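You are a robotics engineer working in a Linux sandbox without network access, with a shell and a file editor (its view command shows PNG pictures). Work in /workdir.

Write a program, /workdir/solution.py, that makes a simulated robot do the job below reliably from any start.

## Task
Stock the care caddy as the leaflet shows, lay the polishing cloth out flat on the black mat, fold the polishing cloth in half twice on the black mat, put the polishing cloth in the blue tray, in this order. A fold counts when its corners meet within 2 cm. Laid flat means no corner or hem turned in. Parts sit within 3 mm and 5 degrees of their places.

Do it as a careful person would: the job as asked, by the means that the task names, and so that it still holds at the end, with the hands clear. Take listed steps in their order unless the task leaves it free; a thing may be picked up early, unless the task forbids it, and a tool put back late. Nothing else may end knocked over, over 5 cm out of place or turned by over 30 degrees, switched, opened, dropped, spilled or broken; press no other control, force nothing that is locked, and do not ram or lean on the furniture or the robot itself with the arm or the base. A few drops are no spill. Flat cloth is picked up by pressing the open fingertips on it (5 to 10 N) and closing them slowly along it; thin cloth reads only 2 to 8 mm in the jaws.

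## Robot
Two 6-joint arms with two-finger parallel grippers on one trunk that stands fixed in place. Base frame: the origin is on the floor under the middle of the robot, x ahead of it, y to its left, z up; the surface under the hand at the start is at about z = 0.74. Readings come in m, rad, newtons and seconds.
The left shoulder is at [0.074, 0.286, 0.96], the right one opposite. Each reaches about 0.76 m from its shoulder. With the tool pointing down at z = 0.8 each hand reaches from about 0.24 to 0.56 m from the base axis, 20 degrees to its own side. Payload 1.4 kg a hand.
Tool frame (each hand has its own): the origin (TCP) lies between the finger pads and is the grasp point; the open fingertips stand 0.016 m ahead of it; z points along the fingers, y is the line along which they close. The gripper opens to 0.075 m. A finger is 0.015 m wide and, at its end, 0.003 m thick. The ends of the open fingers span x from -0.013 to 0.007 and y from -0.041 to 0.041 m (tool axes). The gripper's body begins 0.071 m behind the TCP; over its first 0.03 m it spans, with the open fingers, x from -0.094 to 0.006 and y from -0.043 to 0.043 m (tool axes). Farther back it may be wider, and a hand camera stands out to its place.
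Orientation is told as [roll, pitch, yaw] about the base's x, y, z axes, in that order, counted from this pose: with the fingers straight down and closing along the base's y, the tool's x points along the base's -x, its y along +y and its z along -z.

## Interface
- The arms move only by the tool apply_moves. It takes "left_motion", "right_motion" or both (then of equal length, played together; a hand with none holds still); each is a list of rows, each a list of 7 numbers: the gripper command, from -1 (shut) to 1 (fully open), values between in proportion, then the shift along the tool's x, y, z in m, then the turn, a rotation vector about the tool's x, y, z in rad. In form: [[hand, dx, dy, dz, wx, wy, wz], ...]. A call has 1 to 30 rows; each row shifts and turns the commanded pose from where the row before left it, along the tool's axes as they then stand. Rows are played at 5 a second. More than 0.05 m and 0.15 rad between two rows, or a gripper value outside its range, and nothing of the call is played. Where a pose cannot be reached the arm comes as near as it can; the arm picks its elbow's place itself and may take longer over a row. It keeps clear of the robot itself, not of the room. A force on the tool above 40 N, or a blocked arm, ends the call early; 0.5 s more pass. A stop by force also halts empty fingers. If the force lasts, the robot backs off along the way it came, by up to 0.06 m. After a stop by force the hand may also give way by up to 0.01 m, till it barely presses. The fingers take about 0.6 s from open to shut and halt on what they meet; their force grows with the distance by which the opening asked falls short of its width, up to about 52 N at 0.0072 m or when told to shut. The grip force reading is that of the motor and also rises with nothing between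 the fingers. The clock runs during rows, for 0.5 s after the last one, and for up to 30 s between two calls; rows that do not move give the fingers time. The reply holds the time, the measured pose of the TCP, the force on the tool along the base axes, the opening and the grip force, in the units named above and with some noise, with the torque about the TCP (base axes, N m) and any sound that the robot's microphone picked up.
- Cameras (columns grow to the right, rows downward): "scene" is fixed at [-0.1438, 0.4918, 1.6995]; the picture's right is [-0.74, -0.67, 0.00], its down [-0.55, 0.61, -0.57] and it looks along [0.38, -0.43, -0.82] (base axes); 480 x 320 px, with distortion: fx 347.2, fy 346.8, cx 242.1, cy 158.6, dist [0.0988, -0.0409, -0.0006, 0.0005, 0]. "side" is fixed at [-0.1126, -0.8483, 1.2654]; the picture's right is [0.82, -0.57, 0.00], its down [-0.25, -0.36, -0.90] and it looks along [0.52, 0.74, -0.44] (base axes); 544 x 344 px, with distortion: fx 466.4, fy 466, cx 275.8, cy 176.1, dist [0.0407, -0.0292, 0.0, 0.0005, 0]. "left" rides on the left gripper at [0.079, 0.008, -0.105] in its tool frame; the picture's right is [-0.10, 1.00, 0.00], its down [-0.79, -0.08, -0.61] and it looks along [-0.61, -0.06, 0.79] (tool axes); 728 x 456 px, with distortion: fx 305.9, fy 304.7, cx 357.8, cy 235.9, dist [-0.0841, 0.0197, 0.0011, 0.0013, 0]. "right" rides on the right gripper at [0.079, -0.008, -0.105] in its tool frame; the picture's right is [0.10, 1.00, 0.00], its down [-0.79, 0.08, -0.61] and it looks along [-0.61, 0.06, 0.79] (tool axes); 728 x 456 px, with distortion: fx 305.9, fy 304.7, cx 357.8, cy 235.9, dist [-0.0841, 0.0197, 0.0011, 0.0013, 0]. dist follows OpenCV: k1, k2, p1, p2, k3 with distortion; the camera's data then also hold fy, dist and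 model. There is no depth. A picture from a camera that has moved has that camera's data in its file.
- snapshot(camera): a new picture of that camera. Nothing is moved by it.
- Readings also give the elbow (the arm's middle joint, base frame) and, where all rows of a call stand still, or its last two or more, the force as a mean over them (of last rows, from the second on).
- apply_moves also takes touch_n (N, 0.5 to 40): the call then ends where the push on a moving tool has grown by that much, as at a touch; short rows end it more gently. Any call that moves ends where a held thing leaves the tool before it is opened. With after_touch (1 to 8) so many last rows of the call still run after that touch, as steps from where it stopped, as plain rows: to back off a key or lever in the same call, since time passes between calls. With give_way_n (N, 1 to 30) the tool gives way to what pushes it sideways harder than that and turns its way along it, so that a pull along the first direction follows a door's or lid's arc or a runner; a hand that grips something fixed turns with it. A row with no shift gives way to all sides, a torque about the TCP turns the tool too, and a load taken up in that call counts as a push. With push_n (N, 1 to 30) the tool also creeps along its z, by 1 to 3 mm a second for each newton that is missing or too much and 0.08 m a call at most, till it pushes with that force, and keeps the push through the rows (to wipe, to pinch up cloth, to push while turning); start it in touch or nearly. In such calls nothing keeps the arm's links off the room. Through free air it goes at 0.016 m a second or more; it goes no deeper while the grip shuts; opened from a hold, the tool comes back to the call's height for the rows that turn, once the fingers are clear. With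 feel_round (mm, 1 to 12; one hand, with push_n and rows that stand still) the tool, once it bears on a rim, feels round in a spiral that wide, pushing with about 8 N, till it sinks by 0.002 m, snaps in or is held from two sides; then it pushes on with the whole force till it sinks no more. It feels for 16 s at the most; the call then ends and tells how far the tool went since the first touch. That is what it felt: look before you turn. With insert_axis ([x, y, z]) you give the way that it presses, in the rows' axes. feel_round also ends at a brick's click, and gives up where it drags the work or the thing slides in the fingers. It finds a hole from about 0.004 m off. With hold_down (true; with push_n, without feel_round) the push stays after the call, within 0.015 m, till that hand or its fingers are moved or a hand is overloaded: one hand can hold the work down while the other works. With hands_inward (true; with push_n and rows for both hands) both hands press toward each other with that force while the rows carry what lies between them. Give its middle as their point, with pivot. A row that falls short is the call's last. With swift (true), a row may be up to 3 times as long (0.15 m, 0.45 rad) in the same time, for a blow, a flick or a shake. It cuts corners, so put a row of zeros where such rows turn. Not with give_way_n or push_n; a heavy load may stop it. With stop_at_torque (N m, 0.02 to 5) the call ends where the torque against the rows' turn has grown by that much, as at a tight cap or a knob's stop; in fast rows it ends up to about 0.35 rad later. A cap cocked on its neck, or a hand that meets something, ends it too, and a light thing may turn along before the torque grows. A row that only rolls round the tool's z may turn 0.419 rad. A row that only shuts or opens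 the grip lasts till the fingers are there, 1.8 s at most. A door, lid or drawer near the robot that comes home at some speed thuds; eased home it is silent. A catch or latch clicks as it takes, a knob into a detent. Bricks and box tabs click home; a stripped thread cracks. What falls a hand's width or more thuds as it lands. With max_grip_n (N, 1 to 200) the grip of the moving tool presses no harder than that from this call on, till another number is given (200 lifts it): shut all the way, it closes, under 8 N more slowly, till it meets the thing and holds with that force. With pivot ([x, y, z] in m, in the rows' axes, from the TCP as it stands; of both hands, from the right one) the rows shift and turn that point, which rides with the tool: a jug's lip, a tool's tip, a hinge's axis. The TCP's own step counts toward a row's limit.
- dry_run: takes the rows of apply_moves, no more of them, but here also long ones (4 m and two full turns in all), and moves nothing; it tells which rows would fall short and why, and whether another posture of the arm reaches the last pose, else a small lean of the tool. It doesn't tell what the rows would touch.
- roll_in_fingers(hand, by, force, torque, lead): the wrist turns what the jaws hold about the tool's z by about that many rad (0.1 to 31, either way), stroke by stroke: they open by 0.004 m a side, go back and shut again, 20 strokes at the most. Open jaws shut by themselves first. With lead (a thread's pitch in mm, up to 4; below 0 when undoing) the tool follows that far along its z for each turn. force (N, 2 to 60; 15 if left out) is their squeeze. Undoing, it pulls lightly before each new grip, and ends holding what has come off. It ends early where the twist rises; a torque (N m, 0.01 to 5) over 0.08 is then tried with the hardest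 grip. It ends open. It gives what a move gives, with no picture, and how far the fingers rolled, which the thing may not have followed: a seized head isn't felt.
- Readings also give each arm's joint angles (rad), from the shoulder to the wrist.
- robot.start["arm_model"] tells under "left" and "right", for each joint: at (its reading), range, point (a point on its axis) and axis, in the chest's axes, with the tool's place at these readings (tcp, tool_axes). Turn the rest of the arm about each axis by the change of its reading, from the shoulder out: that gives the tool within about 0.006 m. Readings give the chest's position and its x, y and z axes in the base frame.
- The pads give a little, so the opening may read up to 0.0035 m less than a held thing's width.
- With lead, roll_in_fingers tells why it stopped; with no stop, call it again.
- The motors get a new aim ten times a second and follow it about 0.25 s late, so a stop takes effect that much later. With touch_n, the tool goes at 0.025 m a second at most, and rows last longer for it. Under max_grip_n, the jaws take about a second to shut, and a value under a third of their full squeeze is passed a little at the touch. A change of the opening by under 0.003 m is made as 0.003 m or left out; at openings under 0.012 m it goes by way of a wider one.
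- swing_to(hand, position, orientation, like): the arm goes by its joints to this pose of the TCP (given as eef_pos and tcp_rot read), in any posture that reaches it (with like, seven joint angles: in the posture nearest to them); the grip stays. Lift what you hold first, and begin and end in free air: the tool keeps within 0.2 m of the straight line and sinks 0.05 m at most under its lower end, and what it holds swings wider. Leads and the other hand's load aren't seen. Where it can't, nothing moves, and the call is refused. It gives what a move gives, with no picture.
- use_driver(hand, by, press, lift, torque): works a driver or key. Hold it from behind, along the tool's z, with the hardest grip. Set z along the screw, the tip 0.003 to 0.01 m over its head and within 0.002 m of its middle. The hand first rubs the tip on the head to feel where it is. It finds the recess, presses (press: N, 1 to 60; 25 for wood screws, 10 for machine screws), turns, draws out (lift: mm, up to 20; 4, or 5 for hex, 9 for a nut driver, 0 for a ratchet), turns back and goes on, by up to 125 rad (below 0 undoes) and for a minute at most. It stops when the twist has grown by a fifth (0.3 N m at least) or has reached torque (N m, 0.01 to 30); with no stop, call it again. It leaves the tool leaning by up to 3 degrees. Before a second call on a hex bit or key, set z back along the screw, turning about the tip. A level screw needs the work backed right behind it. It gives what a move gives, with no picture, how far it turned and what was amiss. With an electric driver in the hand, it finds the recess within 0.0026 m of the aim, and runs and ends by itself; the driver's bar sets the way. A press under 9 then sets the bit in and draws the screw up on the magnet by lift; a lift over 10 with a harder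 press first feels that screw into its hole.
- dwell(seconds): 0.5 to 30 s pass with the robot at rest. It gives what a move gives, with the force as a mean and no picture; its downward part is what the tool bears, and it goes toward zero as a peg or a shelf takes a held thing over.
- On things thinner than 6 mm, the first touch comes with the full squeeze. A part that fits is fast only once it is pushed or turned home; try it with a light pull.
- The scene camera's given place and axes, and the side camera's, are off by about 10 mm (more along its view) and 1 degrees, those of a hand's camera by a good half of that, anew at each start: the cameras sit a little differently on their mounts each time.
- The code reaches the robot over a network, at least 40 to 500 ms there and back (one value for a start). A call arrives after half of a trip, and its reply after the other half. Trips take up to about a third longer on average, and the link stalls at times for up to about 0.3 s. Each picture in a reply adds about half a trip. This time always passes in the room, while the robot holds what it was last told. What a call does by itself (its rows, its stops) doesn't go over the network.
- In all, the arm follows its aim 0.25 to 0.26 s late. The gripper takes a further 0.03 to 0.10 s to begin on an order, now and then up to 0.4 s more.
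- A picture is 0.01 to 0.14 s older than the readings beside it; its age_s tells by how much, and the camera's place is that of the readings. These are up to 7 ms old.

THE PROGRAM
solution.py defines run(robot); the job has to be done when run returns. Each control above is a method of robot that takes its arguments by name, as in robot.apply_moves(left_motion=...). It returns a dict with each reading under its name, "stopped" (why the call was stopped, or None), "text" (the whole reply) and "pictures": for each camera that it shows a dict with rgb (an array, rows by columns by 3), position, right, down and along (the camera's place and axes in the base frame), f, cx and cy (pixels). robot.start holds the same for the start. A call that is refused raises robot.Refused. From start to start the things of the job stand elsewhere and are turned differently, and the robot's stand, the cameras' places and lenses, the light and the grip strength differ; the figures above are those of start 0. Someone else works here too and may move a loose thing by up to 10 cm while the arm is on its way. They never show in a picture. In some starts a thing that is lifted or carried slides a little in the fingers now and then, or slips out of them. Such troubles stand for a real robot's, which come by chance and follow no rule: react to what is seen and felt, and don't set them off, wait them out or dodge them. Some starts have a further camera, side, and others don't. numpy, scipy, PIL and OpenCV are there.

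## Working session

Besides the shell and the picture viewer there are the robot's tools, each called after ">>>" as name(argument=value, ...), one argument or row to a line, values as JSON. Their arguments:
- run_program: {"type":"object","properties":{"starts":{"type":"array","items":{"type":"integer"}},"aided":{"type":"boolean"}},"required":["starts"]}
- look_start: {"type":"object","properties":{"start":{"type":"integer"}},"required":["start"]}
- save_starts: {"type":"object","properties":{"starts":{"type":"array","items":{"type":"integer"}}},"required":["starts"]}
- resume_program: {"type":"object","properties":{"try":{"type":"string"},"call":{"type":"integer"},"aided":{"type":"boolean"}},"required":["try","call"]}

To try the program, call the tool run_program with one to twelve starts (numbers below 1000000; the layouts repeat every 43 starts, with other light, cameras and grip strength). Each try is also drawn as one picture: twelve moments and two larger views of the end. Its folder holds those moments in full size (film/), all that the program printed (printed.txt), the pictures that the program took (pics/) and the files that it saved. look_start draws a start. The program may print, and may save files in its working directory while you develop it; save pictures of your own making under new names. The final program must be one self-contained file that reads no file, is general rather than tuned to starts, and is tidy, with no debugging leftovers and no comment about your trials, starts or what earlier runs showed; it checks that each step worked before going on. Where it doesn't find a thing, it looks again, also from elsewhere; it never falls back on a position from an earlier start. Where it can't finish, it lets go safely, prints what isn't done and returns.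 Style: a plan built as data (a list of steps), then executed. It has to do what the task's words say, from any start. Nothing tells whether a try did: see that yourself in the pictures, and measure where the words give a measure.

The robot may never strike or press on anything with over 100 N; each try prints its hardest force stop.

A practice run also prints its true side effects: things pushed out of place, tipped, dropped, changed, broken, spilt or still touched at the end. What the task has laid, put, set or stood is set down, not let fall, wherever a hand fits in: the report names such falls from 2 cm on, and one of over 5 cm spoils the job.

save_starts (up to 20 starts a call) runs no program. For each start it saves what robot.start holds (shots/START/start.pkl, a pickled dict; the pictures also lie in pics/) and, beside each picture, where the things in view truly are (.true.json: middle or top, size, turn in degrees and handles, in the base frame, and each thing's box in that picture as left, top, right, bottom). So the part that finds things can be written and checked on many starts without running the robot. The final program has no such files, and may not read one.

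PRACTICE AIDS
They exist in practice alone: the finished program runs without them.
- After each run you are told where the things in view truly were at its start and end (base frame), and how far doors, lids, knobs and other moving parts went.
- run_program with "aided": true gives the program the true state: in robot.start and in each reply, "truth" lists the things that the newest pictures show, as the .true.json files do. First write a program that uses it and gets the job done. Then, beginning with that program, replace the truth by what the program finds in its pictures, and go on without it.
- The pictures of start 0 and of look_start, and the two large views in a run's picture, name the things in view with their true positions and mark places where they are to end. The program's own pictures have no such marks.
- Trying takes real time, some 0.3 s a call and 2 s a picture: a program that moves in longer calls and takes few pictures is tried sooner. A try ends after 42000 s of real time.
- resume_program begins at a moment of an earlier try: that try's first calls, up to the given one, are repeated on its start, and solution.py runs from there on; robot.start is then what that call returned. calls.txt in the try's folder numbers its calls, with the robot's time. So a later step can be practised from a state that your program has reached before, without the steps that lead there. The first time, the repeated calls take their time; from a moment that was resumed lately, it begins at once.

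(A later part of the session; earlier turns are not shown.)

```bash
cd /workdir && cat dev/t_tw.py; cat src/h_cloth_hands.py; grep -n "def best_place" -A12 src/k_spreading.py; cat dev/x_dev.py
```

```text
from lib import *
exec(open('dev/x_tw.py').read())
for r in '164_start254 151_start17 151_start7 151_start22 151_start2 151_start20 151_start18 151_start11 164_start240 151_start1 151_start15 151_start13 168_start248'.split():
    c=cell_ck(r); h=Folding(c); m=c.mat.place
    for n in HOLES: c.room.things.pop(n,None)
    o=f'{r} {m[:2].round(2)}'
    for xf in (max(m[0]-0.16,0.325)-0.005, max(m[0]-0.11,0.36)):
        y0=h.best_place()[1]; o+=f' || x {xf:.3f}'
        ye=np.clip(0.1,m[1]-0.01,m[1]+0.125)
        for y in (ye,y0):
            teams,tr=rehang_team(h,[np.array([xf,y-0.143,MAT_Z]),np.array([xf,y,MAT_Z])])
            o+=f" | {len(tr['left'])},{len(tr['right'])} "+(str([t.name for t in teams[0][1]]).replace(' ','') if teams else 'none')
        try: o+=' '+str(flip_plan(h,np.array([xf,y0-0.142,MAT_Z]),np.array([xf,y0+0.142,MAT_Z]))[3]).replace(' ','')
        except Hindered as e: o+=' '+str(e)
    print(o)


class Grasp:
    """A place to pinch the cloth, the way into the cloth from there, and the tip that it was measured from."""

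    def __init__(self, point, inward, tip=None):
        self.point, self.inward, self.tip = np.array(point, float), inward, tip


class Track:
    """One hand's way with the cloth: its poses from the pinch on, and how far it turns on the way."""

    def __init__(self, side, grasp, cost, poses, turn=0.0):
        self.side, self.grasp, self.cost, self.poses, self.turn = side, grasp, cost, poses, turn
        self.bulk = None

    def inward(self):
        return rot(self.turn * UP) @ self.grasp.inward


class ClothHands:
    """Finding the cloth, and pinching, sliding and releasing it."""

    WIDTH, FORCE, DEPTH, ONE_LAYER = 0.045, 7.0, 0.026, 0.0026

    def __init__(self, cell):
        self.cell, self.hands = cell, cell.hands
        self.seen = self.quad = None

    @property
    def middle(self):
        return at_height(self.cell.mat.place, MAT_Z)

    def on_ground(self, point):
        return at_height(point, self.cell.ground(point))

    def footprint(self, views, centre, half, step=0.001):
        things, walls = [[thing for name, thing in self.cell.room.things.items() if name in names] for names in ([*HOLES, "caddy"], ["leaflet"])]
        return Footprint(views, centre, half, self.cell.ground(centre) + 0.003, things, step, walls)

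    def close_up(self, side, centre, half=0.1):
        return self.footprint([self.cell.look(side)], centre, half)

    @staticmethod
    def tip_in(cloth, near, outward, within=0.045):
        tip = cloth.outermost(near, outward, within)
        if tip is None:
            raise Hindered("the cloth is not where it was seen")
        return tip

    def view_of_mat(self, side):
        """A picture, set right by the mat's edges where it shows them."""
        view, mat = self.cell.look(side), self.cell.mat
        cloth = ndimage.binary_dilation(view.cached(clothiness) > 0.7, iterations=6)
        seen = sight(view, mat, mat.place, (10, 5, 3), [0.008] * 3 + [0.015] * 3, cloth)
        if seen and seen[2] > 0.6:
            view.pose = view.tool @ nudge(seen[0]) @ view.mount
        return view

    def look_round(self, centre, views):
        """The cloth near this point, from as many more pictures as it takes to see all its edge."""
        side = "left" if centre[1] > self.middle[1] else "right"
        for back, yaw in [(0.16, -0.35), (0.13, 0.45), (0.05, -1.1), (0.05, 1.1)]:
            views = views + [self.cell.look_at(side, centre, back, 0.22, yaw)]
            cloth = self.footprint(views, centre, 0.26)
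            if len(views) > 1 and cloth.free.all():
                break
        return cloth

    def find(self):
        """Looks for the cloth on the mat, and round the mat if it is not there."""
        cell, (x, y, _) = self.cell, self.middle
        with contextlib.suppress(Hindered):
            cell.travel({side: cell.stance(side, [max(x - 0.06, 0.27), y + hand.sign * 0.21, 1.06], -hand.sign * 0.9)
                         for side, hand in self.hands.items()}, dict.fromkeys(SIDES, OPEN_WIDTH), rest=1)
        views = [self.view_of_mat(side) for side in SIDES]
        rough = self.footprint(views, self.middle, 0.56, 0.004)
        places = [rough.middle] * bool(rough.area > 0.006) + list(self.middle + [[0.12, 0.36, 0], [-0.1, 0.36, 0], [0, -0.3, 0], [-0.15, 0, 0]])
        for place in places:
            on_mat = cell.ground(place) == MAT_Z
            self.seen = self.footprint(views, place, 0.28)
            if not (on_mat and self.seen.area > 0.006 and self.seen.free.all()):
                self.seen = self.look_round(place, views * on_mat)
            if self.seen.area > 0.006:
                self.quad = Quad(self.seen)
                return
        raise Trouble("the polishing cloth was not found")

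    def on_mat(self):
        return bool(np.all(np.abs(apply(inverse(level_frame(self.cell.mat.place)), self.seen.outline)[:, :2]) < MAT_HALF))

    def holds(self, side):
        return self.hands[side].grip < -0.9 and 0.0005 < self.hands[side].width < 0.03

    def on_table(self, side, points, yaws, width):
        """For each yaw, the least lean (nan if there is none) at which both fingertips can stand on this point, or on each of several."""
        leans, fitting = np.radians([0, 8, 16, -8, 24, 32, -16, 40]), True
        for point in np.atleast_2d(points):
            poses = with_tips_at(point, tool_axes(np.asarray(yaws, float)[:, None], leans))
            beyond = shifted(poses, 0.025 * UP + 0.012 * level(self.cell.radial(side, point)))
            fitting &= (self.cell.room_at(side, poses, width + 0.005) > 0.002) & (self.cell.room_at(side, beyond, width) > 0.002)
        return np.where(fitting.any(axis=1), leans[fitting.argmax(axis=1)], np.nan)

    def options(self, side, points, ridge, width=WIDTH):
        """Ways to set the fingers on these points, as (cost, yaw, lean); best with the ridge between them along that heading."""
        radial = self.cell.radial(side, np.atleast_2d(points)[0])
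        yaws = radial + wrap(ridge - radial + np.radians(np.arange(0, 360, 15)))
        return sorted((0.5 * abs(wrap(yaw - ridge, math.pi)) + 0.8 * abs(lean) + 0.1 * abs(yaw - radial), yaw, lean)
                      for yaw, lean in zip(yaws, self.on_table(side, points, yaws, width)) if np.isfinite(lean))

    def along(self, side, stations, yaw, lean, turn):
        """Poses through stations (point, share of the turn done); the last stands on the table. None if out of reach."""
        poses = []
        for point, share in stations[:-1]:
            poses.append(self.cell.leaning(side, point, tool_axes(yaw + share * turn, lean * max(0.0, 1 - 2 * share))))
            if poses[-1] is None:
                return None
        end = stations[-1][0]
        last = self.on_table(side, end, [yaw + turn], 0.03)[0]
        if np.isfinite(last):
            return poses + [with_tips_at(end, tool_axes(yaw + turn, last))]
        last = self.cell.leaning(side, end + 0.008 * UP, tool_axes(yaw + turn), width=0.03)
        return None if last is None else poses + [last]

    def track(self, side, grasp, option, stations, turn=0.0):
        cost, yaw, lean = option
        poses = self.along(side, stations, yaw, lean, turn) if stations else []
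        if poses is None:
            return None
        poses = [with_tips_at(grasp.point, tool_axes(yaw, lean))] + poses
        return Track(side, grasp, cost + 0.8 * math.acos(min(1.0, -poses[-1][2, 2])) + 3 * abs(poses[-1][2, 1]), poses, turn)

    def teams(self, tracks, count=3):
        """The cheapest few choices (cost, a track for each hand that has any) in which the arms keep clear of each other."""
        waiting = {side: [Track(side, None, 0.0, [self.cell.home(side)])] for side in SIDES if side not in tracks}
        pairs = itertools.product(*[filter(None, {**tracks, **waiting}[side]) for side in SIDES])
        found = []
        for pair in sorted(pairs, key=lambda pair: pair[0].cost + pair[1].cost):
            for track in pair:
                track.bulk = track.bulk or self.cell.bulk_at(track.side, track.poses, self.WIDTH)
            if between(pair[0].bulk, pair[1].bulk).min() > 0.012:
                found.append((pair[0].cost + pair[1].cost, [track for track in pair if track.grasp]))
                if len(found) == count:
                    break
        return found

    def pick(self, teams, width=WIDTH):
        """The cheapest of these teams that the robot itself lets through."""
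        for _, team in sorted(teams, key=lambda team: team[0])[:8]:
            closer = {track.side: [0, -0.015 * self.hands[track.side].sign * (len(team) - 1), 0] for track in team}
            if self.cell.can({track.side: [shifted(track.poses[0], closer[track.side])] + track.poses for track in team}, width):
                return team
        raise Hindered("the hands cannot get at the cloth there")

    def hover(self, poses, width, height=0.065):
        """Brings the fingers over these poses at that width; a hand with none goes home."""
        cell = self.cell
        goals = {side: cell.above(side, poses[side], height) if side in poses else cell.home(side) for side in SIDES}
        cell.travel(goals, dict.fromkeys(poses, width), rest=1)

    def approach(self, poses):
        """Brings the fingertips exactly over these poses, close above the cloth."""
        self.cell.move({side: [raised(pose, 0.018), raised(pose, 0.009)] for side, pose in poses.items()}, speed=0.12, rest=1)
        self.cell.rig.trim(list(poses))

    def bear(self, poses, force):
        """Leans on both fingertips alike with about this force, and holds back as much as the loaded arm would slide outward."""
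        for last in (False, True):
            goals = {}
            for side, pose in poses.items():
                hand, now = self.hands[side], self.cell.pose(side)
                over, outward = hand.force[2] - force, level(self.cell.radial(side, now[:3, 3]))
                slide = last * np.clip(0.026 * now[:3, 2] @ outward, 0.002, 0.007) * outward
                turn = rot((rotvec(pose[:3, :3] @ now[:3, :3].T) @ now[:3, 0]) * now[:3, 0])
                rise = np.clip(over / (1200 if over > 0 else 450), -0.012, 0.012)
                goals[side] = with_tips_at(tips_of(hand.goal) + rise * UP - slide, turn @ hand.goal[:3, :3])
            self.cell.rig.go(goals, rest=1)

    def touch(self, poses, force):
        """Lets the shut fingertips creep down at these poses till they bear on the cloth."""
        self.approach(poses)
        self.cell.move({side: raised(pose, 0.002) for side, pose in poses.items()}, speed=0.12)
        self.cell.rig.play({side: [(self.hands[side].goal, -1.0)] * 4 for side in poses}, push_n=force)

    def gather(self, sides, width):
        """Closes the pressed fingers slowly along the cloth."""
        hands = {side: self.hands[side] for side in sides}
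        grips = [grip_for(w) for w in np.linspace(width, 0.006, round(width / 0.009))] + [-1.0]
        for _ in range(2):
            if not self.cell.rig.play({side: [(hand.goal, grip) for grip in grips if grip <= max(hand.grip, -1.0)] for side, hand in hands.items()}):
                break

    def ungather(self, sides, width):
        """Opens the pressed fingers along the cloth, which draws it flat again."""
        self.cell.rig.play({side: [(self.hands[side].goal, grip_for(w)) for w in np.linspace(0.008, width + 0.008, 6)] for side in sides})

    def take_up(self, poses, lift):
        """Lifts the shut fingers from these poses. Returns the hands that hold the cloth."""
        goals = {side: raised(pose, lift) if lift < 0.02 else self.cell.above(side, pose, lift) for side, pose in poses.items()}
        self.cell.move(goals, dict.fromkeys(poses, -1.0), speed=0.12, persist=True)
        return [side for side in poses if self.holds(side)]

    def press(self, poses, force):
        self.approach(poses)
        self.cell.move(poses, speed=0.12, rest=2)
        self.bear(poses, force)

    def pinch(self, poses, width=WIDTH, force=FORCE, lift=0.04):
        """Presses the open fingertips on the cloth, closes them and lifts a little. Returns the hands that hold it."""
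        self.press(poses, force)
        self.gather(poses, width)
        say('   pinch', {side: round(self.hands[side].width * 1000, 1) for side in poses}, 'W', width)
        return self.take_up(poses, lift)

    def carry(self, ways, speed=0.13):
        """Takes the hands through these poses, and on past any that they cannot quite reach."""
        while self.cell.move(ways, speed=speed, persist=True) and self.cell.rig.legs_left:
            ways = {side: way[-self.cell.rig.legs_left:] for side, way in ways.items()}

    def lower(self, sides):
        """Brings those of these hands that hold the cloth in the air over the mat, and down."""
        cell, ways = self.cell, {}
        for side in sides:
            point = cell.tips(side)
            if self.holds(side) and point[2] > MAT_Z + 0.03:
                spot = np.clip(point, np.maximum(self.middle - 0.16, [0.3, -1, 0]), self.middle + 0.16)
                ways[side] = [cell.stance(side, at_height(spot, z), heading(cell.pose(side)[:3, 1]) - math.pi / 2) for z in (point[2], MAT_Z + 0.008)]
        if ways:
            self.carry(ways)

    def lift_off(self, sides):
        self.cell.move({side: self.cell.above(side, self.cell.pose(side), 0.06) for side in sides}, persist=True)

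    def let_go(self, inwards, width=WIDTH, wipe=0.0):
        """Opens the fingers on the table, the inner one staying where it is; wipes outward by so much, and lifts them."""
        cell, paths = self.cell, {}
        self.lower(inwards)
        for side, inward in inwards.items():
            closing = cell.pose(side)[:3, 1] * [1, 1, 0]
            away = -width / 2 * (closing @ inward) * closing
            paths[side] = [(shifted(self.hands[side].goal, share * away), grip_for(share * width)) for share in (0.25, 0.5, 0.75, 1, 1)]
        if cell.rig.play(paths):
            cell.set_grips(dict.fromkeys(inwards, grip_for(width)), 3)
        if wipe:
            cell.shift({side: 0.006 * UP - wipe * inward for side, inward in inwards.items()}, speed=0.06)
        self.lift_off(inwards)

    def put_down(self):
        """Lowers whatever the hands hold to the mat, and opens them."""
        holding = [side for side in SIDES if self.holds(side)]
        if holding:
            self.let_go(dict.fromkeys(holding, np.zeros(3)))

    def strokes(self, side, start, end, yaw=None):
        """Tracks on which the shut fingertips slide along the table from start to end, best at this yaw."""
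        return [Track(side, Grasp(start, unit(start - end)), cost, [with_tips_at(point, tool_axes(yaw, lean)) for point in (start, end)])
                for cost, yaw, lean in self.options(side, [start, end], self.cell.radial(side, start) if yaw is None else yaw, 0.01)[:9]]

    def slide(self, team, force=4.0):
        """Presses the shut fingertips on the cloth and draws it along their tracks."""
        self.hover({track.side: track.poses[0] for track in team}, 0.0, 0.035)
        self.touch({track.side: track.poses[0] for track in team}, force)
        self.cell.shift({track.side: (track.poses[1] - track.poses[0])[:3, 3] for track in team}, speed=0.06, push_n=force)
        self.lift_off([track.side for track in team])

    def drag(self, sides, start, by):
        """One of these hands draws the cloth along from a point."""
        start = at_height(start, MAT_Z)
        self.slide(self.pick([team for side in sides for team in self.teams({side: self.strokes(side, start, start + by)})], 0.0))
15:    def best_place(self):
16-        """Where on the mat the middle of the open cloth is easiest to reach."""
17-        return np.clip([0.42, 0.0, MAT_Z], self.middle - [0.028, 0.02, 0], self.middle + [0.028, 0.02, 0])
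18-
19-    def doubtful(self, quad):
20-        """The corners that may be turned in."""
21-        return [i for i in np.argsort(-quad.blunt) if quad.missing[i] > 0.018 or i not in self.passed and max(quad.blunt[i], 0.6 * quad.missing[i]) > 0.0055]
22-
23-    def is_flat(self):
24-        quad = self.quad
25-        return (self.seen.area > 0.078 and self.on_mat() and not self.doubtful(quad) and quad.sides.min() > 0.274 and quad.dent < 0.009
26-                and abs(quad.yaw) < 0.25 and apart(quad.middle, self.best_place()) < 0.05)
27-

I = lambda v: str((np.array(v)*1000).round().astype(int).tolist()).replace(' ', '')
def corners(): return np.array(TR()['own_corners'])
def label(g):
    if not isinstance(g, Grasp) or not TR(): return g if not isinstance(g, Grasp) else '?'
    d = np.linalg.norm((corners() - g.tip)[:, :2], axis=1); return f"{np.argmin(d)}{'' if np.sort(d)[1] > 0.035 else '+'}" if d.min() < 0.022 else '-'
def short_trace(): return ' | '.join(l.strip()[-70:] for l in traceback.format_exc().splitlines() if ('File' in l and 'solution' in l) or 'Error' in l)[-500:]
def state(h, t):
    if h.quad is None: return
    k = corners(); D = np.linalg.norm(k[:, None]-k[None], axis=2); f, q = h.seen, h.quad; more = ''
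    if f.area > 0.06 or t[0] != 'S':
        ids = [int(np.argmin(np.linalg.norm(k-p, axis=1))) for p in q.corners]
        more = f"sides {I(q.sides)} fill {q.fill:.3f} dent {I(q.dent)} yaw {math.degrees(q.yaw):.0f} "
        if t[0] == 'S': more += f"off {I((q.middle-h.best_place())[:2])} miss {I(q.missing)} blunt {I(q.blunt)} true {I([(k[i]-p)@w for i, p, w in zip(ids, q.corners, q.inwards)])} z {I(k[ids, 2]-0.744)}"
        else: more += f"box {I(q.box)} mat {int(h.on_mat())} " + (f"at {I(k - np.r_[k.mean(0)[:2], MAT_Z])} MAX {D.max()*1000:.0f} xy {np.linalg.norm((k[:, None]-k[None])[..., :2], axis=2).max()*1000:.0f}" if D.max() < 0.12 else "MEET " + str({f'{i}{j}': int(D[i, j]*1000) for i in range(4) for j in range(i) if D[i, j] < 0.12}).replace(' ', '').replace("'", '') + f" z {I(k[:, 2] - MAT_Z)} xy {I((k - q.middle)[:, :2])}")
        if t[0] == 'T': more += f" tray {I(np.abs(h.in_tray_axes(f.outline)).max(0))} mid {I(h.in_tray_axes(f.middle))} top {TR()['top_z']}"
    say('STATE', t, f"open {TR()['lies_open']} area {f.area:.4f}", more); checkpoint(h.cell, h)
def checkpoint(c, h=None):
    os.makedirs('ck', exist_ok=True)
    st = {k: v for k, v in c.rig.robot.start.items() if k != 'pictures'}
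    if not os.path.exists('ck/start.pkl'): pickle.dump(dict(st, pictures={s: c.rig.robot.start['pictures'][s] for s in SIDES}), open('ck/start.pkl', 'wb'))
    more = dict(things={n: (type(t).__name__, t.__dict__) for n, t in c.room.things.items()}, tray=c.tray.place, caddy=c.caddy.place)
    if h is not None and hasattr(h, 'mem'): more['h'] = dict(mem=h.mem); more['quad'] = {k: v for k, v in h.quad.__dict__.items() if isinstance(v, (np.ndarray, float, int, list))}
    k = _STATE['stocking']; more['loose'] = [p.name for p in k.loose]; more['poses'] = {p.name: v for p, v in k.poses.items()}
    pickle.dump(dict(hands={s: {k: v for k, v in h.__dict__.items() if k != 'arm'} for s, h in c.hands.items()}, errors={s: a.errors for s, a in c.arms.items()},
                     sightings=pickle.dumps([]), mat=c.mat.place, truth=dict(_STATE['truth']), calls=_STATE['calls'], **more), open(f"ck/{_STATE['calls']}.pkl", 'wb'))
def parts_by_truth(c):
    for p in PARTS:
        if TR(p.name): c.room.things[p.name] = p.post(standing(at_height(TR(p.name)['centre'], TR(p.name)['foot_top_z'][0])))
_KINDS = {'lay the': 'S', 'find the polishing': 'S', 'fold the polishing cloth in half again': 'G', 'fold the': 'F', 'put the': 'T'}
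def kind(step): return next((v for k, v in _KINDS.items() if step.name.startswith(k)), None)
def begin(step):
    _STATE['n'] = _STATE.get('n', -1) + (kind(step) is not None); _STATE['label'] = f"{kind(step)}{_STATE['n']}" if kind(step) else ''
    tag(('over ' if step.name.startswith('find the pol') else 'do ') + _STATE['label'] if kind(step) else 'survey' if step.name.startswith('find') else 'stock')
def tag(t): _STATE['tag'] = 'over ' + _STATE['label'] if t == 'over' else t
def after(step):
    if kind(step) and TR(): state(_STATE['cloth'], _STATE['label'])
    elif not kind(step) and _STATE['cell'].caddy is not None: checkpoint(_STATE['cell'])
_WORDS = next((l.split()[1:] for l in open('/workdir/dev/resume.txt') if l.strip() and l.split()[0] == os.path.basename(os.getcwd())[:3]), [])
def first_step(plan):
    c, h, k = _STATE['cell'], plan[6].actions[0][1].__self__, plan[1].put_down.__self__; _STATE.update(cloth=h, stocking=k)
    if _WORDS == ['cloth']:
        tag('survey'); c.survey(); parts_by_truth(c); return 6
    if not _WORDS: return 0
    d = pickle.load(open(f'/workdir/runs/{_WORDS[0]}/ck/{_WORDS[1]}.pkl', 'rb'))
    for s in SIDES: 'probe' in _WORDS[2] or c.hands[s].__dict__.update(d['hands'][s]); c.arms[s].errors = d['errors'][s]
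    c.mat, c.tray, c.caddy = Mat(d['mat']), Tray(d['tray']), Caddy(d['caddy']); _STATE['truth'] = d['truth']; _STATE['calls'] = d['calls']
    for n, (cls, x) in d['things'].items(): t = globals()[cls].__new__(globals()[cls]); t.__dict__.update(x); c.room.things[n] = t
    h.__dict__.update(d.get('h', {}))
    if 'quad' in d: h.quad = Quad.__new__(Quad); h.quad.__dict__.update(d['quad'])
    if 'loose' in d: k.loose = [p for p in PARTS if p.name in d['loose']]; k.poses = {p: d['poses'][p.name] for p in PARTS if p.name in d['poses']}
    def look(t='S'): _STATE['label'] = t + 'r'; tag('over'); h.find_in_tray() if t == 'T' else h.find(); state(h, t + 'r'); tag('do')
    def upto(n): del plan[n:]
    for n in ' '.join(_WORDS[2:]).split(';'):
        try: result = eval(n, dict(globals(), c=c, h=h, k=k, look=look, plan=plan, upto=upto))
        except Exception: say('ERROR', short_trace()); result = None; break
    return result if type(result) is int else len(plan)
def probe(h, places):
    c = h.cell; x, y, _ = h.middle
    c.travel({side: c.stance(side, [max(x - 0.06, 0.27), y + hand.sign * 0.21, 1.06], -hand.sign * 0.9) for side, hand in h.hands.items()}, dict.fromkeys(SIDES, OPEN_WIDTH), rest=1)
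    class Done(Exception): pass
    def stop(poses, *a): raise Done(str({s: (round(math.degrees(heading(p[:3, 1]))) - 90, round(math.degrees(math.acos(-p[2, 2])))) for s, p in poses.items()}))
    h.hover = stop
    for dx, dy, yaw in places:
        q = h.quad = Quad.__new__(Quad); q.yaw = math.radians(yaw); q.middle = h.best_place() + [dx, dy, 0.003]
        q.corners = q.middle + 0.2 * level(q.yaw + np.radians([-135, -45, 45, 135]))
        try: h.fold_once()
        except Done as e: say('ok', dx, dy, yaw, e)
        except Hindered as e: say('no', dx, dy, yaw)
STOPS, BESIDE, SHRINK, SHORT, WATCH, DEEP, ROLL, MODE = [], 0.024, 0.012, 0.047, True, 0.022, 0.35, 'D'
def nearest_truth(p):
    if not TR(): return ''
    d = p - corners(); return [I(x) for x in d[np.argsort(np.linalg.norm(d, axis=1))[:2]]]
SPARE, XE = 0.0, 0.325
AT = 0.052
def span(h):
    if not TR(): return np.zeros(2)
    k = corners(); o = np.argsort(k[:, 1]); pairs = [(a, b) for a in sorted(o[:2]) for b in o[2:] if (a - b) % 2]
    return np.array([apart(k[a], k[b]) for a, b in pairs][:2])
STRIP, INSIDE, NEAR, SLACK, RUN, FARLEAN, NEARLEAN = 0.012, 0.005, 0.011, 0.002, 0.18, 14, 0.22
HIGH, LAST, LEANS, INSET, UNDER, STROKE, BACK, WIPE = 1.0, 125, 0.9, 0.024, 0.032, 1.0, 0.016, (0.038, 0.055)
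def stage(h, sides, name):
    if not TR() or not WATCH or (WATCH is not True and name not in WATCH): return
    t = _STATE.get('tag'); tag('st ' + name); [h.cell.look(s) for s in sides[:1]]; tag(t); k = corners(); o = np.mean([h.cell.tips(s) for s in sides], axis=0)
    say('   ST', name, *[f'{i}:' + I(k[i] - at_height(o, MAT_Z)) for i in range(4)], 'z', I(o[2] - MAT_Z), 'w', I([h.hands[s].width*10 for s in sides]), 'top', I(TR()['top_z'] - MAT_Z), 'F', h.hands[sides[0]].force.round(0))
def knob(**k):
    for n, v in k.items(): setattr(Folding, n, v) if hasattr(Folding, n) else globals().update({n: v})
def pressed(h, pose, ahead):
    c = h.cell; _STATE['span'] = span(h)
    if TR() and WATCH: tag('st pressed'); say('   inside', I(10 * h.edge_beyond(apply(c.pose('left'), h.HEEL), ahead)), 'F', h.hands['left'].force.round(1), 'tilt', I(c.pose('left')[2, 1] - pose[2, 1])); tag('do'); _STATE['span'] = span(h)
_run = run
def run(robot):
    robot = Spy(robot)
    if len(_WORDS) > 1: robot.start = pickle.load(open(f'/workdir/runs/{_WORDS[0]}/ck/start.pkl', 'rb'))
    try: _run(robot)
    except Exception: say('CRASH', short_trace())
    say('END')
def part_truth(part):
    t = TR(part.name)
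    return [I((np.array(t['centre']) - TR('care caddy')['centre'])[:2] - HOLES[part.name][:2]), t['foot_top_z'], t['tilt']] if t else []
```

```bash
cd /workdir && cat runs/173_start248/log.txt | cut -c1-220 | tail -40; cat src/f_cell.py
```

```text
[114 t164.5 r1659] STATE Sr open 0.99 area 0.0792 sides [280,284,278,281] fill 0.966 dent 7 yaw -1 off [-3,0] miss [2,2,0,4] blunt [4,2,1,3] true [-1,8,-2,-12] z [1,6,3,10]
[128 t178.3 r1803] HEM l W 38 F 6.1 w 2.1 in [18,11] tails [-130,121] slid [-1,0] tilt 1
[128 t178.3 r1803] HEM r W 38 F 10.9 w 2.2 in [20,15] tails [-129,122] slid [0,0] tilt -4
[137 t193.4 r2024] STATE Fr open 0.53 area 0.0436 sides [132,293,161,299] fill 0.881 dent 12 yaw -1 box [163,304] mat 1 MEET {21:19,30:39} z [1,1,8,3] xy [[28,167],[63,-117],[62,-135],[63,148]]
[137 t193.4 r2024]    ends [[366,-144,744],[349,149,744]] quad [[365,-142],[348,157]]
[137 t193.4 r2024]    flip (60, 58, [37, 57, 77, 80, 80, 74, 69, 66, 63, 63])
[140 t199.6 r2044]    ST before 0:[143,48,1] 1:[178,-236,1] 2:[177,-254,8] 3:[178,29,3] z 37 w [449]
[141 t201.5 r2058]    in ('[4,3,0]', array([-5.9,  1.4,  7.6]))
[144 t204.5 r2106]    ST shut 0:[51,34,1] 1:[84,-246,1] 2:[83,-264,8] 3:[86,15,1] z 4 w [22]
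[146 t210.5 r2191]    ST placed 0:[62,3,26] 1:[109,11,1] 2:[112,-6,8] 3:[98,18,6] z 14 w [21]
[148 t219.4 r2307]    note apply_moves {} {'left hand out of reach, approached as far as the arm can': "row 2 (row 2: the arm can't take that pose from this posture; short by 0.004 m and 0.0 rad)"}
[152 t224.9 r2338] STATE Gr open 0.29 area 0.0234 sides [160,159,149,147] fill 0.875 dent 12 yaw 8 box [169,158] mat 0 at [[-34,-2,20],[15,5,1],[17,-13,8],[1,11,6]] MAX 54 xy 52
[152 t224.9 r2338]    ends [[335,-173,744],[333,-21,744]] quad [[339,-175],[331,-29]]
[152 t224.9 r2338] ERROR File "solution.py", line 3026, in first_step | File "solution.py", line 3151, in rehang | File "solution.py", line 1508, in pick
[152 t224.9 r2338] END


class Cell:
    """The robot in true coordinates: moves, pictures and the lie of the table."""

    def __init__(self, robot):
        self.rig = Rig(robot)
        self.hands = self.rig.hands
        self.calibration = Calibration(self.rig)
        self.arms = self.calibration.arms
        self.room = Room()
        self.mat = self.tray = self.caddy = None

    def pose(self, side):
        return self.arms[side].now()

    def tips(self, side):
        return tips_of(self.pose(side))

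    def radial(self, side, point):
        return heading(np.asarray(point[:2]) - self.hands[side].arm.base[:2])

    def balls(self, side, poses, width):
        arm = self.hands[side].arm
        return arm_balls(arm, arm.solve(poses), width)

    def bulk(self, side, q, width):
        """The arm's balls both where it truly is and where the robot takes it to be, at one posture or several."""
        model = self.arms[side]
        q = np.atleast_2d(q)
        return arm_balls(model.arm, np.stack([q, q - model.bend(model.loads(q.mean(axis=0)), model.errors)]), width)

    def bulk_at(self, side, poses, width):
        return self.bulk(side, self.hands[side].arm.solve(np.array(poses)), width)

    def room_at(self, side, poses, width, skip=()):
        """How much room the arm has at a pose, or at each of several; -1 where it cannot get there."""
        arm = self.hands[side].arm
        q = arm.solve(poses)
        return np.where(self.arms[side].allows(q), self.room.clearance(arm_balls(arm, q, width), skip), -1.0)

    def leaning(self, side, point, axes, least=0.0, width=0.0):
        """The pose with the fingertips at this point that leans out from these axes no more than it must."""
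        leans = least + np.radians(np.arange(0, 86, 5))
        poses = with_tips_at(point, rot(np.outer(leans, level(self.radial(side, point) - math.pi / 2))) @ axes)
        fitting = np.flatnonzero(self.room_at(side, poses, width) > 0.004)
        return poses[fitting[0]] if len(fitting) else None

    def above(self, side, pose, height):
        """A pose drawn back from this one by that height, leaning out if the arm's reach asks for it."""
        back = -height * unit(pose[:3, 2] - UP)
        found = self.leaning(side, tips_of(pose) + back, pose[:3, :3])
        return self.hands[side].arm.nearest(shifted(pose, back)) if found is None else found

    def stance(self, side, point, yaw=None, least=0.0):
        yaw = self.radial(side, point) if yaw is None else yaw
        pose = self.leaning(side, np.array(point, float), tool_axes(yaw), least)
        if pose is None:
            raise Hindered(f"the {side} hand cannot reach {np.round(point, 2)}")
        return pose

    def home(self, side):
        middle = 0.0 if self.mat is None else self.mat.place[1]
        return self.stance(side, [0.27, middle + self.hands[side].sign * 0.42, 0.98])

    def move(self, goals, grips=None, **options):
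        """Moves the hands to true poses, or through lists of them. Returns why it stopped early, or None."""
        readings = {side: [self.arms[side].reading_for(pose) for pose in (goal if isinstance(goal, list) else [goal])]
                    for side, goal in goals.items()}
        return self.rig.go(readings, grips, **options)

    def can(self, ways, width):
        """Whether the robot itself would let the hands through these poses; a hand with none goes home."""
        paths = {}
        for side in SIDES:
            way = ways.get(side, [self.home(side)])
            point = tips_of(way[0])
            way = [self.stance(side, [max(point[0], 0.28), point[1], max(point[2], 0.88)])] + way
            paths[side] = [(self.arms[side].reading_for(pose), grip_for(width)) for pose in way]
        return self.rig.foresee(paths)

    def shift(self, shifts, grips=None, **options):
        return self.rig.go({side: shifted(self.hands[side].goal, by) for side, by in shifts.items()}, grips, **options)

    def bend(self, side, changes, **options):
        """Turns joints by each of these changes in turn, leaving the others where friction holds them."""
        hand = self.hands[side]
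        return self.rig.go({side: list(hand.arm.forward(hand.arm.solve(hand.goal) + np.array(changes)))}, **options)

    def ground(self, point):
        return MAT_Z if np.all(np.abs(apply(inverse(level_frame(self.mat.place)), point)[:2]) < MAT_HALF) else TABLE_Z

    def set_grips(self, grips, rows=1):
        paths = {}
        for side, grip in grips.items():
            hand = self.hands[side]
            paths[side] = [(hand.goal, g) for g in np.linspace(hand.grip, grip, rows + 1)[1:]]
        return self.rig.play(paths)

    def sweep(self, side, poses):
        """The arm's postures all along its way, by its joints, through these poses."""
        q = self.hands[side].arm.solve(np.array(poses))
        return np.vstack([np.linspace(a, b, 12) for a, b in zip(q, q[1:])])

    def way(self, side, start, goal, width):
        """The shortest of a few ways between two poses that keeps clear of the room."""
        ways = [[goal]]
        for height in (0.86, 0.92, 0.98):
            up, over = [self.leaning(side, at_height(tips_of(pose), max(height, tips_of(pose)[2])), pose[:3, :3], width=width)
                        for pose in (start, goal)]
            ways += [[pose for pose in via if pose is not None] + [goal] for via in ([up], [over], [up, over])]
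        ways.append(ways[-1][:1] + [self.home(side)] + ways[-1][1:])
        rooms = []
        for way in ways:
            room = self.room.clearance(arm_balls(self.hands[side].arm, self.sweep(side, [start] + way), width))
            if room.min() > min(0.02, room[0], room[-1]) - 0.002:
                return way
            rooms.append(room.min())
        return ways[int(np.argmax(rooms))]

    def schedule(self, goals, widths):
        """Stages, each a way for one hand or both, that take the hands to their goals clear of each other."""
        orders = [[goals]] + [[{side: goals[side]} for side in order] for order in (list(goals), list(goals)[::-1])]
        for side in SIDES:
            orders.append([{side: self.home(side)}] + [{s: goals[s]} for s in (other_side(side), side) if s in goals])
        tried = []
        for order in orders:
            now, stages, room = {side: self.pose(side) for side in SIDES}, [], []
            for stage in order:
                ways = {side: self.way(side, now[side], goal, widths[side]) for side, goal in stage.items()}
                legs = max(len(way) for way in ways.values())
                ends = {**now, **stage}
                sweeps = [self.sweep(side, ([now[side]] + ways.get(side, []) + [ends[side]] * legs)[:legs + 1]) for side in SIDES]
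                room += list(between(*[self.bulk(side, q, widths[side]) for side, q in zip(SIDES, sweeps)]).min(axis=0))
                now = ends
                stages.append(ways)
            if min(room) > min(0.015, room[0], room[-1]) - 0.002:
                return stages
            tried.append((min(room), stages))
        return max(tried, key=lambda t: t[0])[1]

    def travel(self, goals, widths=None, speed=0.25, rest=0):
        """Takes the hands through free air to these poses, with their fingers at these widths."""
        grips = {side: grip_for(width) for side, width in (widths or {}).items()}
        for _ in range(3):
            spans = {side: max(hand.width, (widths or {}).get(side, 0.0)) for side, hand in self.hands.items()}
            for stage in self.schedule(goals, spans):
                if self.move(stage, grips, speed=speed, rest=rest, by_joints=True, persist=True):
                    self.shift({side: [0, hand.sign * 0.03, 0.02] for side, hand in self.hands.items()})
                    break
            if all(np.dot(gap(self.pose(side), goal), (1, 0.2)) < 0.03 for side, goal in goals.items()):
                return
        raise Hindered("a hand could not get to where it was sent")

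    def withdraw(self):
        self.travel({side: self.home(side) for side in SIDES}, dict.fromkeys(SIDES, OPEN_WIDTH))

    def is_withdrawn(self):
        return all(gap(self.pose(side), self.home(side))[0] < 0.04 for side in SIDES)

    def look(self, side):
        view = self.arms[side].adopt(View(self.rig.picture(side)))
        other = other_side(side)
        view.hide_balls(*self.balls(other, self.pose(other), self.hands[other].width))
        view.hide_ledge(TRUNK_X + 0.006, TRUNK_Z)
        return view

    def look_at(self, side, point, back, height, yaw=0.0):
        """A picture taken with the open hand this far short of a point, at this height over the table."""
        point = at_height(point, TABLE_Z + height) - back * level(yaw)
        with contextlib.suppress(Hindered):
            self.travel({side: self.stance(side, [max(point[0], 0.25), *point[1:]], yaw)}, {side: OPEN_WIDTH}, rest=1)
        return self.look(side)

    def learn(self, views, landmarks, reaches=(12, 6, 3)):
        """Fits the arms' errors anew, with what these pictures show of the landmarks."""
        for view in views:
            for landmark in landmarks:
                seen = sight(view, landmark, landmark.place, reaches, [0.01] * 3 + [0.02] * 3)
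                if seen and seen[2] > 0.5:
                    self.calibration.note(view, landmark, *seen[:2], landmark.place)
        self.calibration.refit()
        for view in views:
            self.arms[view.side].settle(view)

    def find(self, kind, side, views, hidden=False):
        """The tray or the caddy, on this hand's side of the mat; looks from other places if these pictures do not show it."""
        centre = self.mat.place[:2] + [0.0, self.hands[side].sign * 0.34]
        stances = [(0.03, 0.28, 0.0), (0.1, 0.3, 0.5), (0.1, 0.3, -0.5), (-0.08, 0.24, 0.0)]
        while True:
            score, found = max([(0.0, None)] + [locate(view, kind, centre, 0.19, 30, hidden) for view in views], key=lambda f: f[0])
            if score > 0.3:
                self.room.things[kind.name] = (Rim if kind is Tray else Block)(*found.box())
                return found
            if not stances:
                raise Trouble(f"the {kind.name} was not found")
            views, hidden = [self.look_at(side, centre, *stances.pop(0))], False

    def find_mat(self):
        views = [self.arms[side].adopt(View(self.rig.robot.start["pictures"][side])) for side in SIDES]
        for side in SIDES + (None,):
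            score, place = max((match_rectangle(view, Mat, (0.42, 0.0), 0.25) for view in views), key=lambda m: m[0])
            if score > 0.9:
                self.mat = Mat(place)
                return views
            if side is None:
                raise Trouble("the black mat was not found")
            sign = self.hands[side].sign
            views.append(self.look_at(side, [0.4, sign * 0.12], 0.08, 0.3, -sign * 0.5))

    def survey(self):
        """Finds the mat, learns both arms' errors from views of it, and finds what stands round it."""
        views = self.find_mat()
        middle = self.mat.place
        for back, out, z, lean, turn in [(0.10, 0.20, 0.95, 0, -45), (0.12, 0.13, 1.06, 15, -10),
                                         (0.16, 0.14, 0.93, 0, 30), (-0.02, 0.20, 0.95, 0, -55)]:
            goals = {}
            for side, hand in self.hands.items():
                point = [max(middle[0] - back, 0.27), middle[1] + hand.sign * out, z - 0.016]
                yaw = self.radial(side, point) + hand.sign * math.radians(turn)
                goals[side] = self.stance(side, point, yaw, math.radians(lean))
            self.travel(goals, rest=1)
            views += [self.look(side) for side in SIDES]
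        for view in views:
            score, place = match_rectangle(view, Mat, middle, 0.06)
            seen = score > 0.9 and sight(view, self.mat, place, (25, 14, 8, 4, 3), [0.02] * 3 + [0.05] * 3)
            if seen and seen[2] > 0.5:
                self.calibration.note(view, self.mat, *seen[:2], place)
        self.learn(views, [])
        self.calibration.sightings.clear()
        self.learn(views, [self.mat])
        score, foot = match_leaflet(views, self.mat)
        if score < 0.4:
            score, foot = match_leaflet(views + [self.look_at("right", middle, 0.08, 0.3, 0.0)], self.mat)
        if score >= 0.4:
            sheet = frame(rot(foot[2] * UP) @ rot([0, 0.32, 0]), at_height(foot, TABLE_Z))
            self.room.things["leaflet"] = Block(sheet @ frame(np.eye(3), [0.045, 0, 0.14]), (0.05, LEAFLET_WIDTH / 2 + 0.02, 0.15))
        for side, hand in self.hands.items():
            beside = frame(np.eye(3), [0.5, self.mat.place[1] + hand.sign * 0.79, 0.72])
            self.room.things[side + " bench"] = Block(beside, (0.4, 0.2, 0.1))
        self.tray = self.find(Tray, "left", views)
        self.caddy = self.find(Caddy, "right", views)
```

```bash
cd /workdir && tail -22 runs/173_start248/calls.log | cut -c1-260; cat dev/hooks.py | cut -c1-250; sed -n 1,171p src/a_base.py | grep -n "def \|^[A-Z_, ]* =" | cut -c1-170
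```

```text
122 172.8 trim l tips [384,121,7] aim [6,1,3] F [1.8,-0.5,-0.3] w 38.2 tilt -4 | r tips [392,-126,9] aim [-1,2,-1] F [0.1,-0.4,-0.2] w 37.9 tilt -2 |
123 174.0 go l tips [384,120,5] aim [2,0,5] F [-0.4,1.0,4.4] w 38.2 tilt 2 | r tips [393,-126,5] aim [-1,1,3] F [0.6,0.4,7.2] w 37.9 tilt -7 |
124 175.0 go l tips [384,121,5] aim [-1,2,-10] F [-1.1,0.9,8.6] w 38.2 tilt 1 | r tips [393,-127,6] aim [-7,-1,-11] F [-1.7,-0.8,1.7] w 37.9 tilt -4 |
125 176.0 go l tips [384,121,5] aim [-1,2,-16] F [0.9,0.3,6.1] w 38.2 tilt 1 | r tips [393,-126,5] aim [-1,1,-6] F [1.0,-0.9,10.9] w 37.9 tilt -4 |
127 178.3 gather l tips [383,121,5] aim [-1,3,-8] F [0.2,-0.4,6.0] w 2.1 tilt -0 | r tips [393,-126,4] aim [-8,-3,-21] F [-0.9,0.1,11.2] w 2.2 tilt -4 |
129 179.5 go l tips [386,121,22] aim [-4,3,-25] F [1.4,-0.4,0.1] w 2.1 tilt -2 | r tips [392,-128,23] aim [-7,-2,-40] F [-0.4,-0.3,-0.7] w 2.2 tilt -3 |
130 186.2 go l tips [381,127,24] aim [16,-7,11] F [0.1,-0.1,1.2] w 2.1 tilt 443 | r tips [384,-125,24] aim [19,-1,5] F [0.0,0.6,0.7] w 2.2 tilt -441 |
131 187.0 go l tips [366,127,14] aim [8,6,1] F [-0.4,-0.8,0.5] w 2.1 tilt 395 | r tips [369,-125,13] aim [6,-7,3] F [-0.2,0.6,-0.3] w 2.2 tilt -401 |
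132 188.4 set_grips l tips [362,130,12] aim [-3,3,-6] F [0.3,0.2,0.5] w 18.4 tilt 382 | r tips [364,-128,10] aim [-5,-4,-5] F [0.0,0.1,0.4] w 18.4 tilt -385 |
133 189.8 go l tips [325,131,10] aim [33,2,-4] F [2.3,0.3,-1.3] w 18.4 tilt 377 | r tips [328,-128,12] aim [31,-3,-6] F [0.9,0.8,-1.0] w 18.4 tilt -388 |
134 190.8 go l tips [310,134,68] aim [15,-4,-55] F [-0.1,0.4,-1.0] w 18.4 tilt 379 | r tips [317,-130,71] aim [10,2,-57] F [1.2,-0.9,-0.5] w 18.4 tilt -394 |
135 193.4 go l tips [301,230,319] aim [14,-89,-247] F [-1.6,-0.2,-0.6] w 74.8 tilt 205 | r tips [303,-187,317] aim [8,55,-242] F [0.3,1.4,-0.4] w 75.0 tilt -128 |
138 198.4 go l tips [324,133,60] aim [-22,91,273] F [1.0,-0.8,0.5] w 44.9 tilt -839 | r tips [269,-396,234] aim [22,212,87] F [0.8,-0.1,0.9] w 75.0 tilt -2 |
139 199.6 go l tips [315,123,37] aim [8,10,21] F [-0.2,0.8,14.7] w 44.9 tilt -841 | r tips [269,-396,234] aim [0,-2,-4] F [-0.1,1.2,0.1] w 75.0 tilt -2 |
141 201.5 go l tips [372,138,19] aim [-54,-15,19] F [-5.9,1.4,7.6] w 44.5 tilt -844 | r tips [269,-396,234] aim [1,-2,-4] F [0.0,0.4,1.3] w 75.0 tilt -2 |
142 203.7 scoop l tips [409,134,4] aim [-36,3,16] F [-1.4,1.8,4.7] w 2.2 tilt -849 | r tips [269,-396,234] aim [0,-2,-3] F [0.6,-0.2,0.7] w 75.0 tilt -2 |
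143 204.5 set_grips l tips [409,133,4] aim [-1,1,0] F [-0.6,0.9,3.5] w 2.2 tilt -851 | r tips [269,-396,234] aim [0,-2,-3] F [0.3,-0.2,0.4] w 75.0 tilt -2 |
145 210.5 go l tips [394,-118,14] aim [2,254,-25] F [-2.4,4.2,5.5] w 2.1 tilt 42 | r tips [268,-396,234] aim [1,-2,-3] F [0.1,0.1,0.2] w 75.0 tilt -2 |
147 217.9 set_grips l tips [397,-124,11] aim [-8,1,-1] F [-0.5,1.7,4.6] w 15.8 tilt 19 | r tips [268,-396,234] aim [1,-2,-3] F [0.2,0.1,0.3] w 75.0 tilt -2 |
148 219.4 go l tips [387,-126,-5] aim [0,4,14] F [1.9,1.1,3.2] w 18.9 tilt 67 | r tips [268,-396,234] aim [1,-2,-3] F [-0.3,0.8,0.1] w 75.0 tilt -2 |
149 220.9 go l tips [376,-142,62] aim [11,14,-65] F [-2.0,4.0,0.3] w 18.9 tilt -62 | r tips [268,-396,234] aim [1,-2,-3] F [0.3,-0.3,1.2] w 75.0 tilt -2 |
150 224.9 go l tips [300,229,308] aim [86,-355,-251] F [0.1,-0.9,0.3] w 74.5 tilt 190 | r tips [302,-188,318] aim [-22,-215,-88] F [1.4,0.1,0.0] w 75.0 tilt -126 |

# ---------------- development hooks ----------------
import pickle, time, os, sys, traceback
np.set_printoptions(precision=3, suppress=True, linewidth=200)
_LOG = open('log.txt', 'w')
_STATE = dict(calls=0, truth={}, t0=time.time(), shots=0, t=0, label='G', was='')
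def say(*a):
    print(f"[{_STATE['calls']} t{_STATE['t']} r{time.time()-_STATE['t0']:.0f}]", *a, file=_LOG, flush=True)
def TR(name='polishing cloth'):
    return _STATE['truth'].get(name)
class Spy:
    def __init__(self, robot):
        self._r = robot; self.start = robot.start; self.Refused = robot.Refused
        _STATE['truth'].update({t['name']: t for t in robot.start.get('truth', [])})
    def __getattr__(self, name):
        f = getattr(self._r, name)
        def call(**kw):
            r = f(**kw); _STATE['calls'] += 1; _STATE['t'] = r.get('t', _STATE['t'])
            _STATE['truth'].update({t['name']: t for t in r.get('truth', [])})
            odd = {k: v for k, v in r.items() if k not in ('text', 'truth', 'pictures', 't', 'taken') and not k.startswith(('left_', 'right_', 'chest')) and 'joints allow' not in k and k != 'stops so far' and v is not None}
            if odd and name != 'dry_run': say('   note', name, {k: v for k, v in kw.items() if 'motion' not in k}, str(odd)[:330])
            if name == 'dry_run' and 'short' in r['text']: print(_STATE['calls'], 'DRY', {k: v for k, v in odd.items()}, file=_CALLS, flush=True)
            return r
        return call
    def __getstate__(self): return dict(start=self.start)
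    def __setstate__(self, d): self.__dict__.update(d); self._r = None
_look = Cell.look
def _spy_look(self, side, *a, **k):
    v = _look(self, side, *a, **k); _STATE['shots'] += 1
    os.makedirs('views', exist_ok=True)
    v.name = f"{_STATE['calls']:03d}_{side}"
    d = {k: x for k, x in v.__dict__.items() if k not in ('images', 'hidden', 'rgb')}
    d['png'] = cv2.imencode('.png', v.rgb)[1]; d['hid'] = np.packbits(v.hidden); d['truth'] = dict(_STATE['truth']); d['tag'] = _STATE.get('tag')
    d['tools'] = {s: self.pose(s) for s in SIDES}; d['widths'] = {s: self.hands[s].width for s in SIDES}; d['mat'] = None if self.mat is None else self.mat.place
    pickle.dump(d, open(f'views/{v.name}.pkl', 'wb'))
    return v
Cell.look = _spy_look
def tag(t): _STATE['tag'] = t
_CALLS = open('calls.log', 'w')
_take = Rig.take
def _spy_take(self, reply):
    r = _take(self, reply); c = _STATE.get('cell')
    if c: print(_STATE['calls'], _STATE['t'], sys._getframe(2).f_code.co_name, *[f"{s[0]} tips {((c.tips(s) - MAT_Z*UP)*1000).round().astype(int).tolist()} aim {((h.aim - h.pose)[:3, 3]*1000).round().astype(int).tolist()} F {h.force.round(1).tolist()
    return r
Rig.take = _spy_take
_cell = Cell.__init__
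def _spy_cell(self, robot): _cell(self, robot); _STATE['cell'] = self
Cell.__init__ = _spy_cell
15:SIDES = ("left", "right")
16:TABLE_Z = 0.740
17:MAT_Z = 0.744
18:OPEN_WIDTH = 0.075
19:FINGERTIPS = np.array([0.002, 0.0, 0.016])
20:FINGERS_DOWN = np.diag([-1.0, 1.0, -1.0])
21:UP = np.array([0.0, 0.0, 1.0])
24:def other_side(side):
28:def rot(vector):
33:def rotvec(matrix):
37:def unit(v):
42:def wrap(angle, period=2 * math.pi):
46:def heading(vector):
51:def level(angle):
55:def at_height(point, z):
59:def apart(a, b):
64:def frame(axes, origin):
70:def standing(point):
74:def inverse(pose):
78:def apply(pose, points):
85:def nudge(six):
89:def shifted(pose, by):
93:def raised(pose, by):
97:def tool_axes(yaw, lean=0.0):
102:def tips_of(pose):
106:def with_tips_at(point, axes):
110:def blend(a, b, share):
118:    JOINTS = [0, 1, 3, 4, 5, 6]
120:    def __init__(self, start, side):
133:    def chain(self, q):
144:    def forward(self, q):
147:    def solve(self, pose, least_elbow=-math.inf):
165:    def allows(self, q, margin=0.0):
168:    def nearest(self, pose):
```

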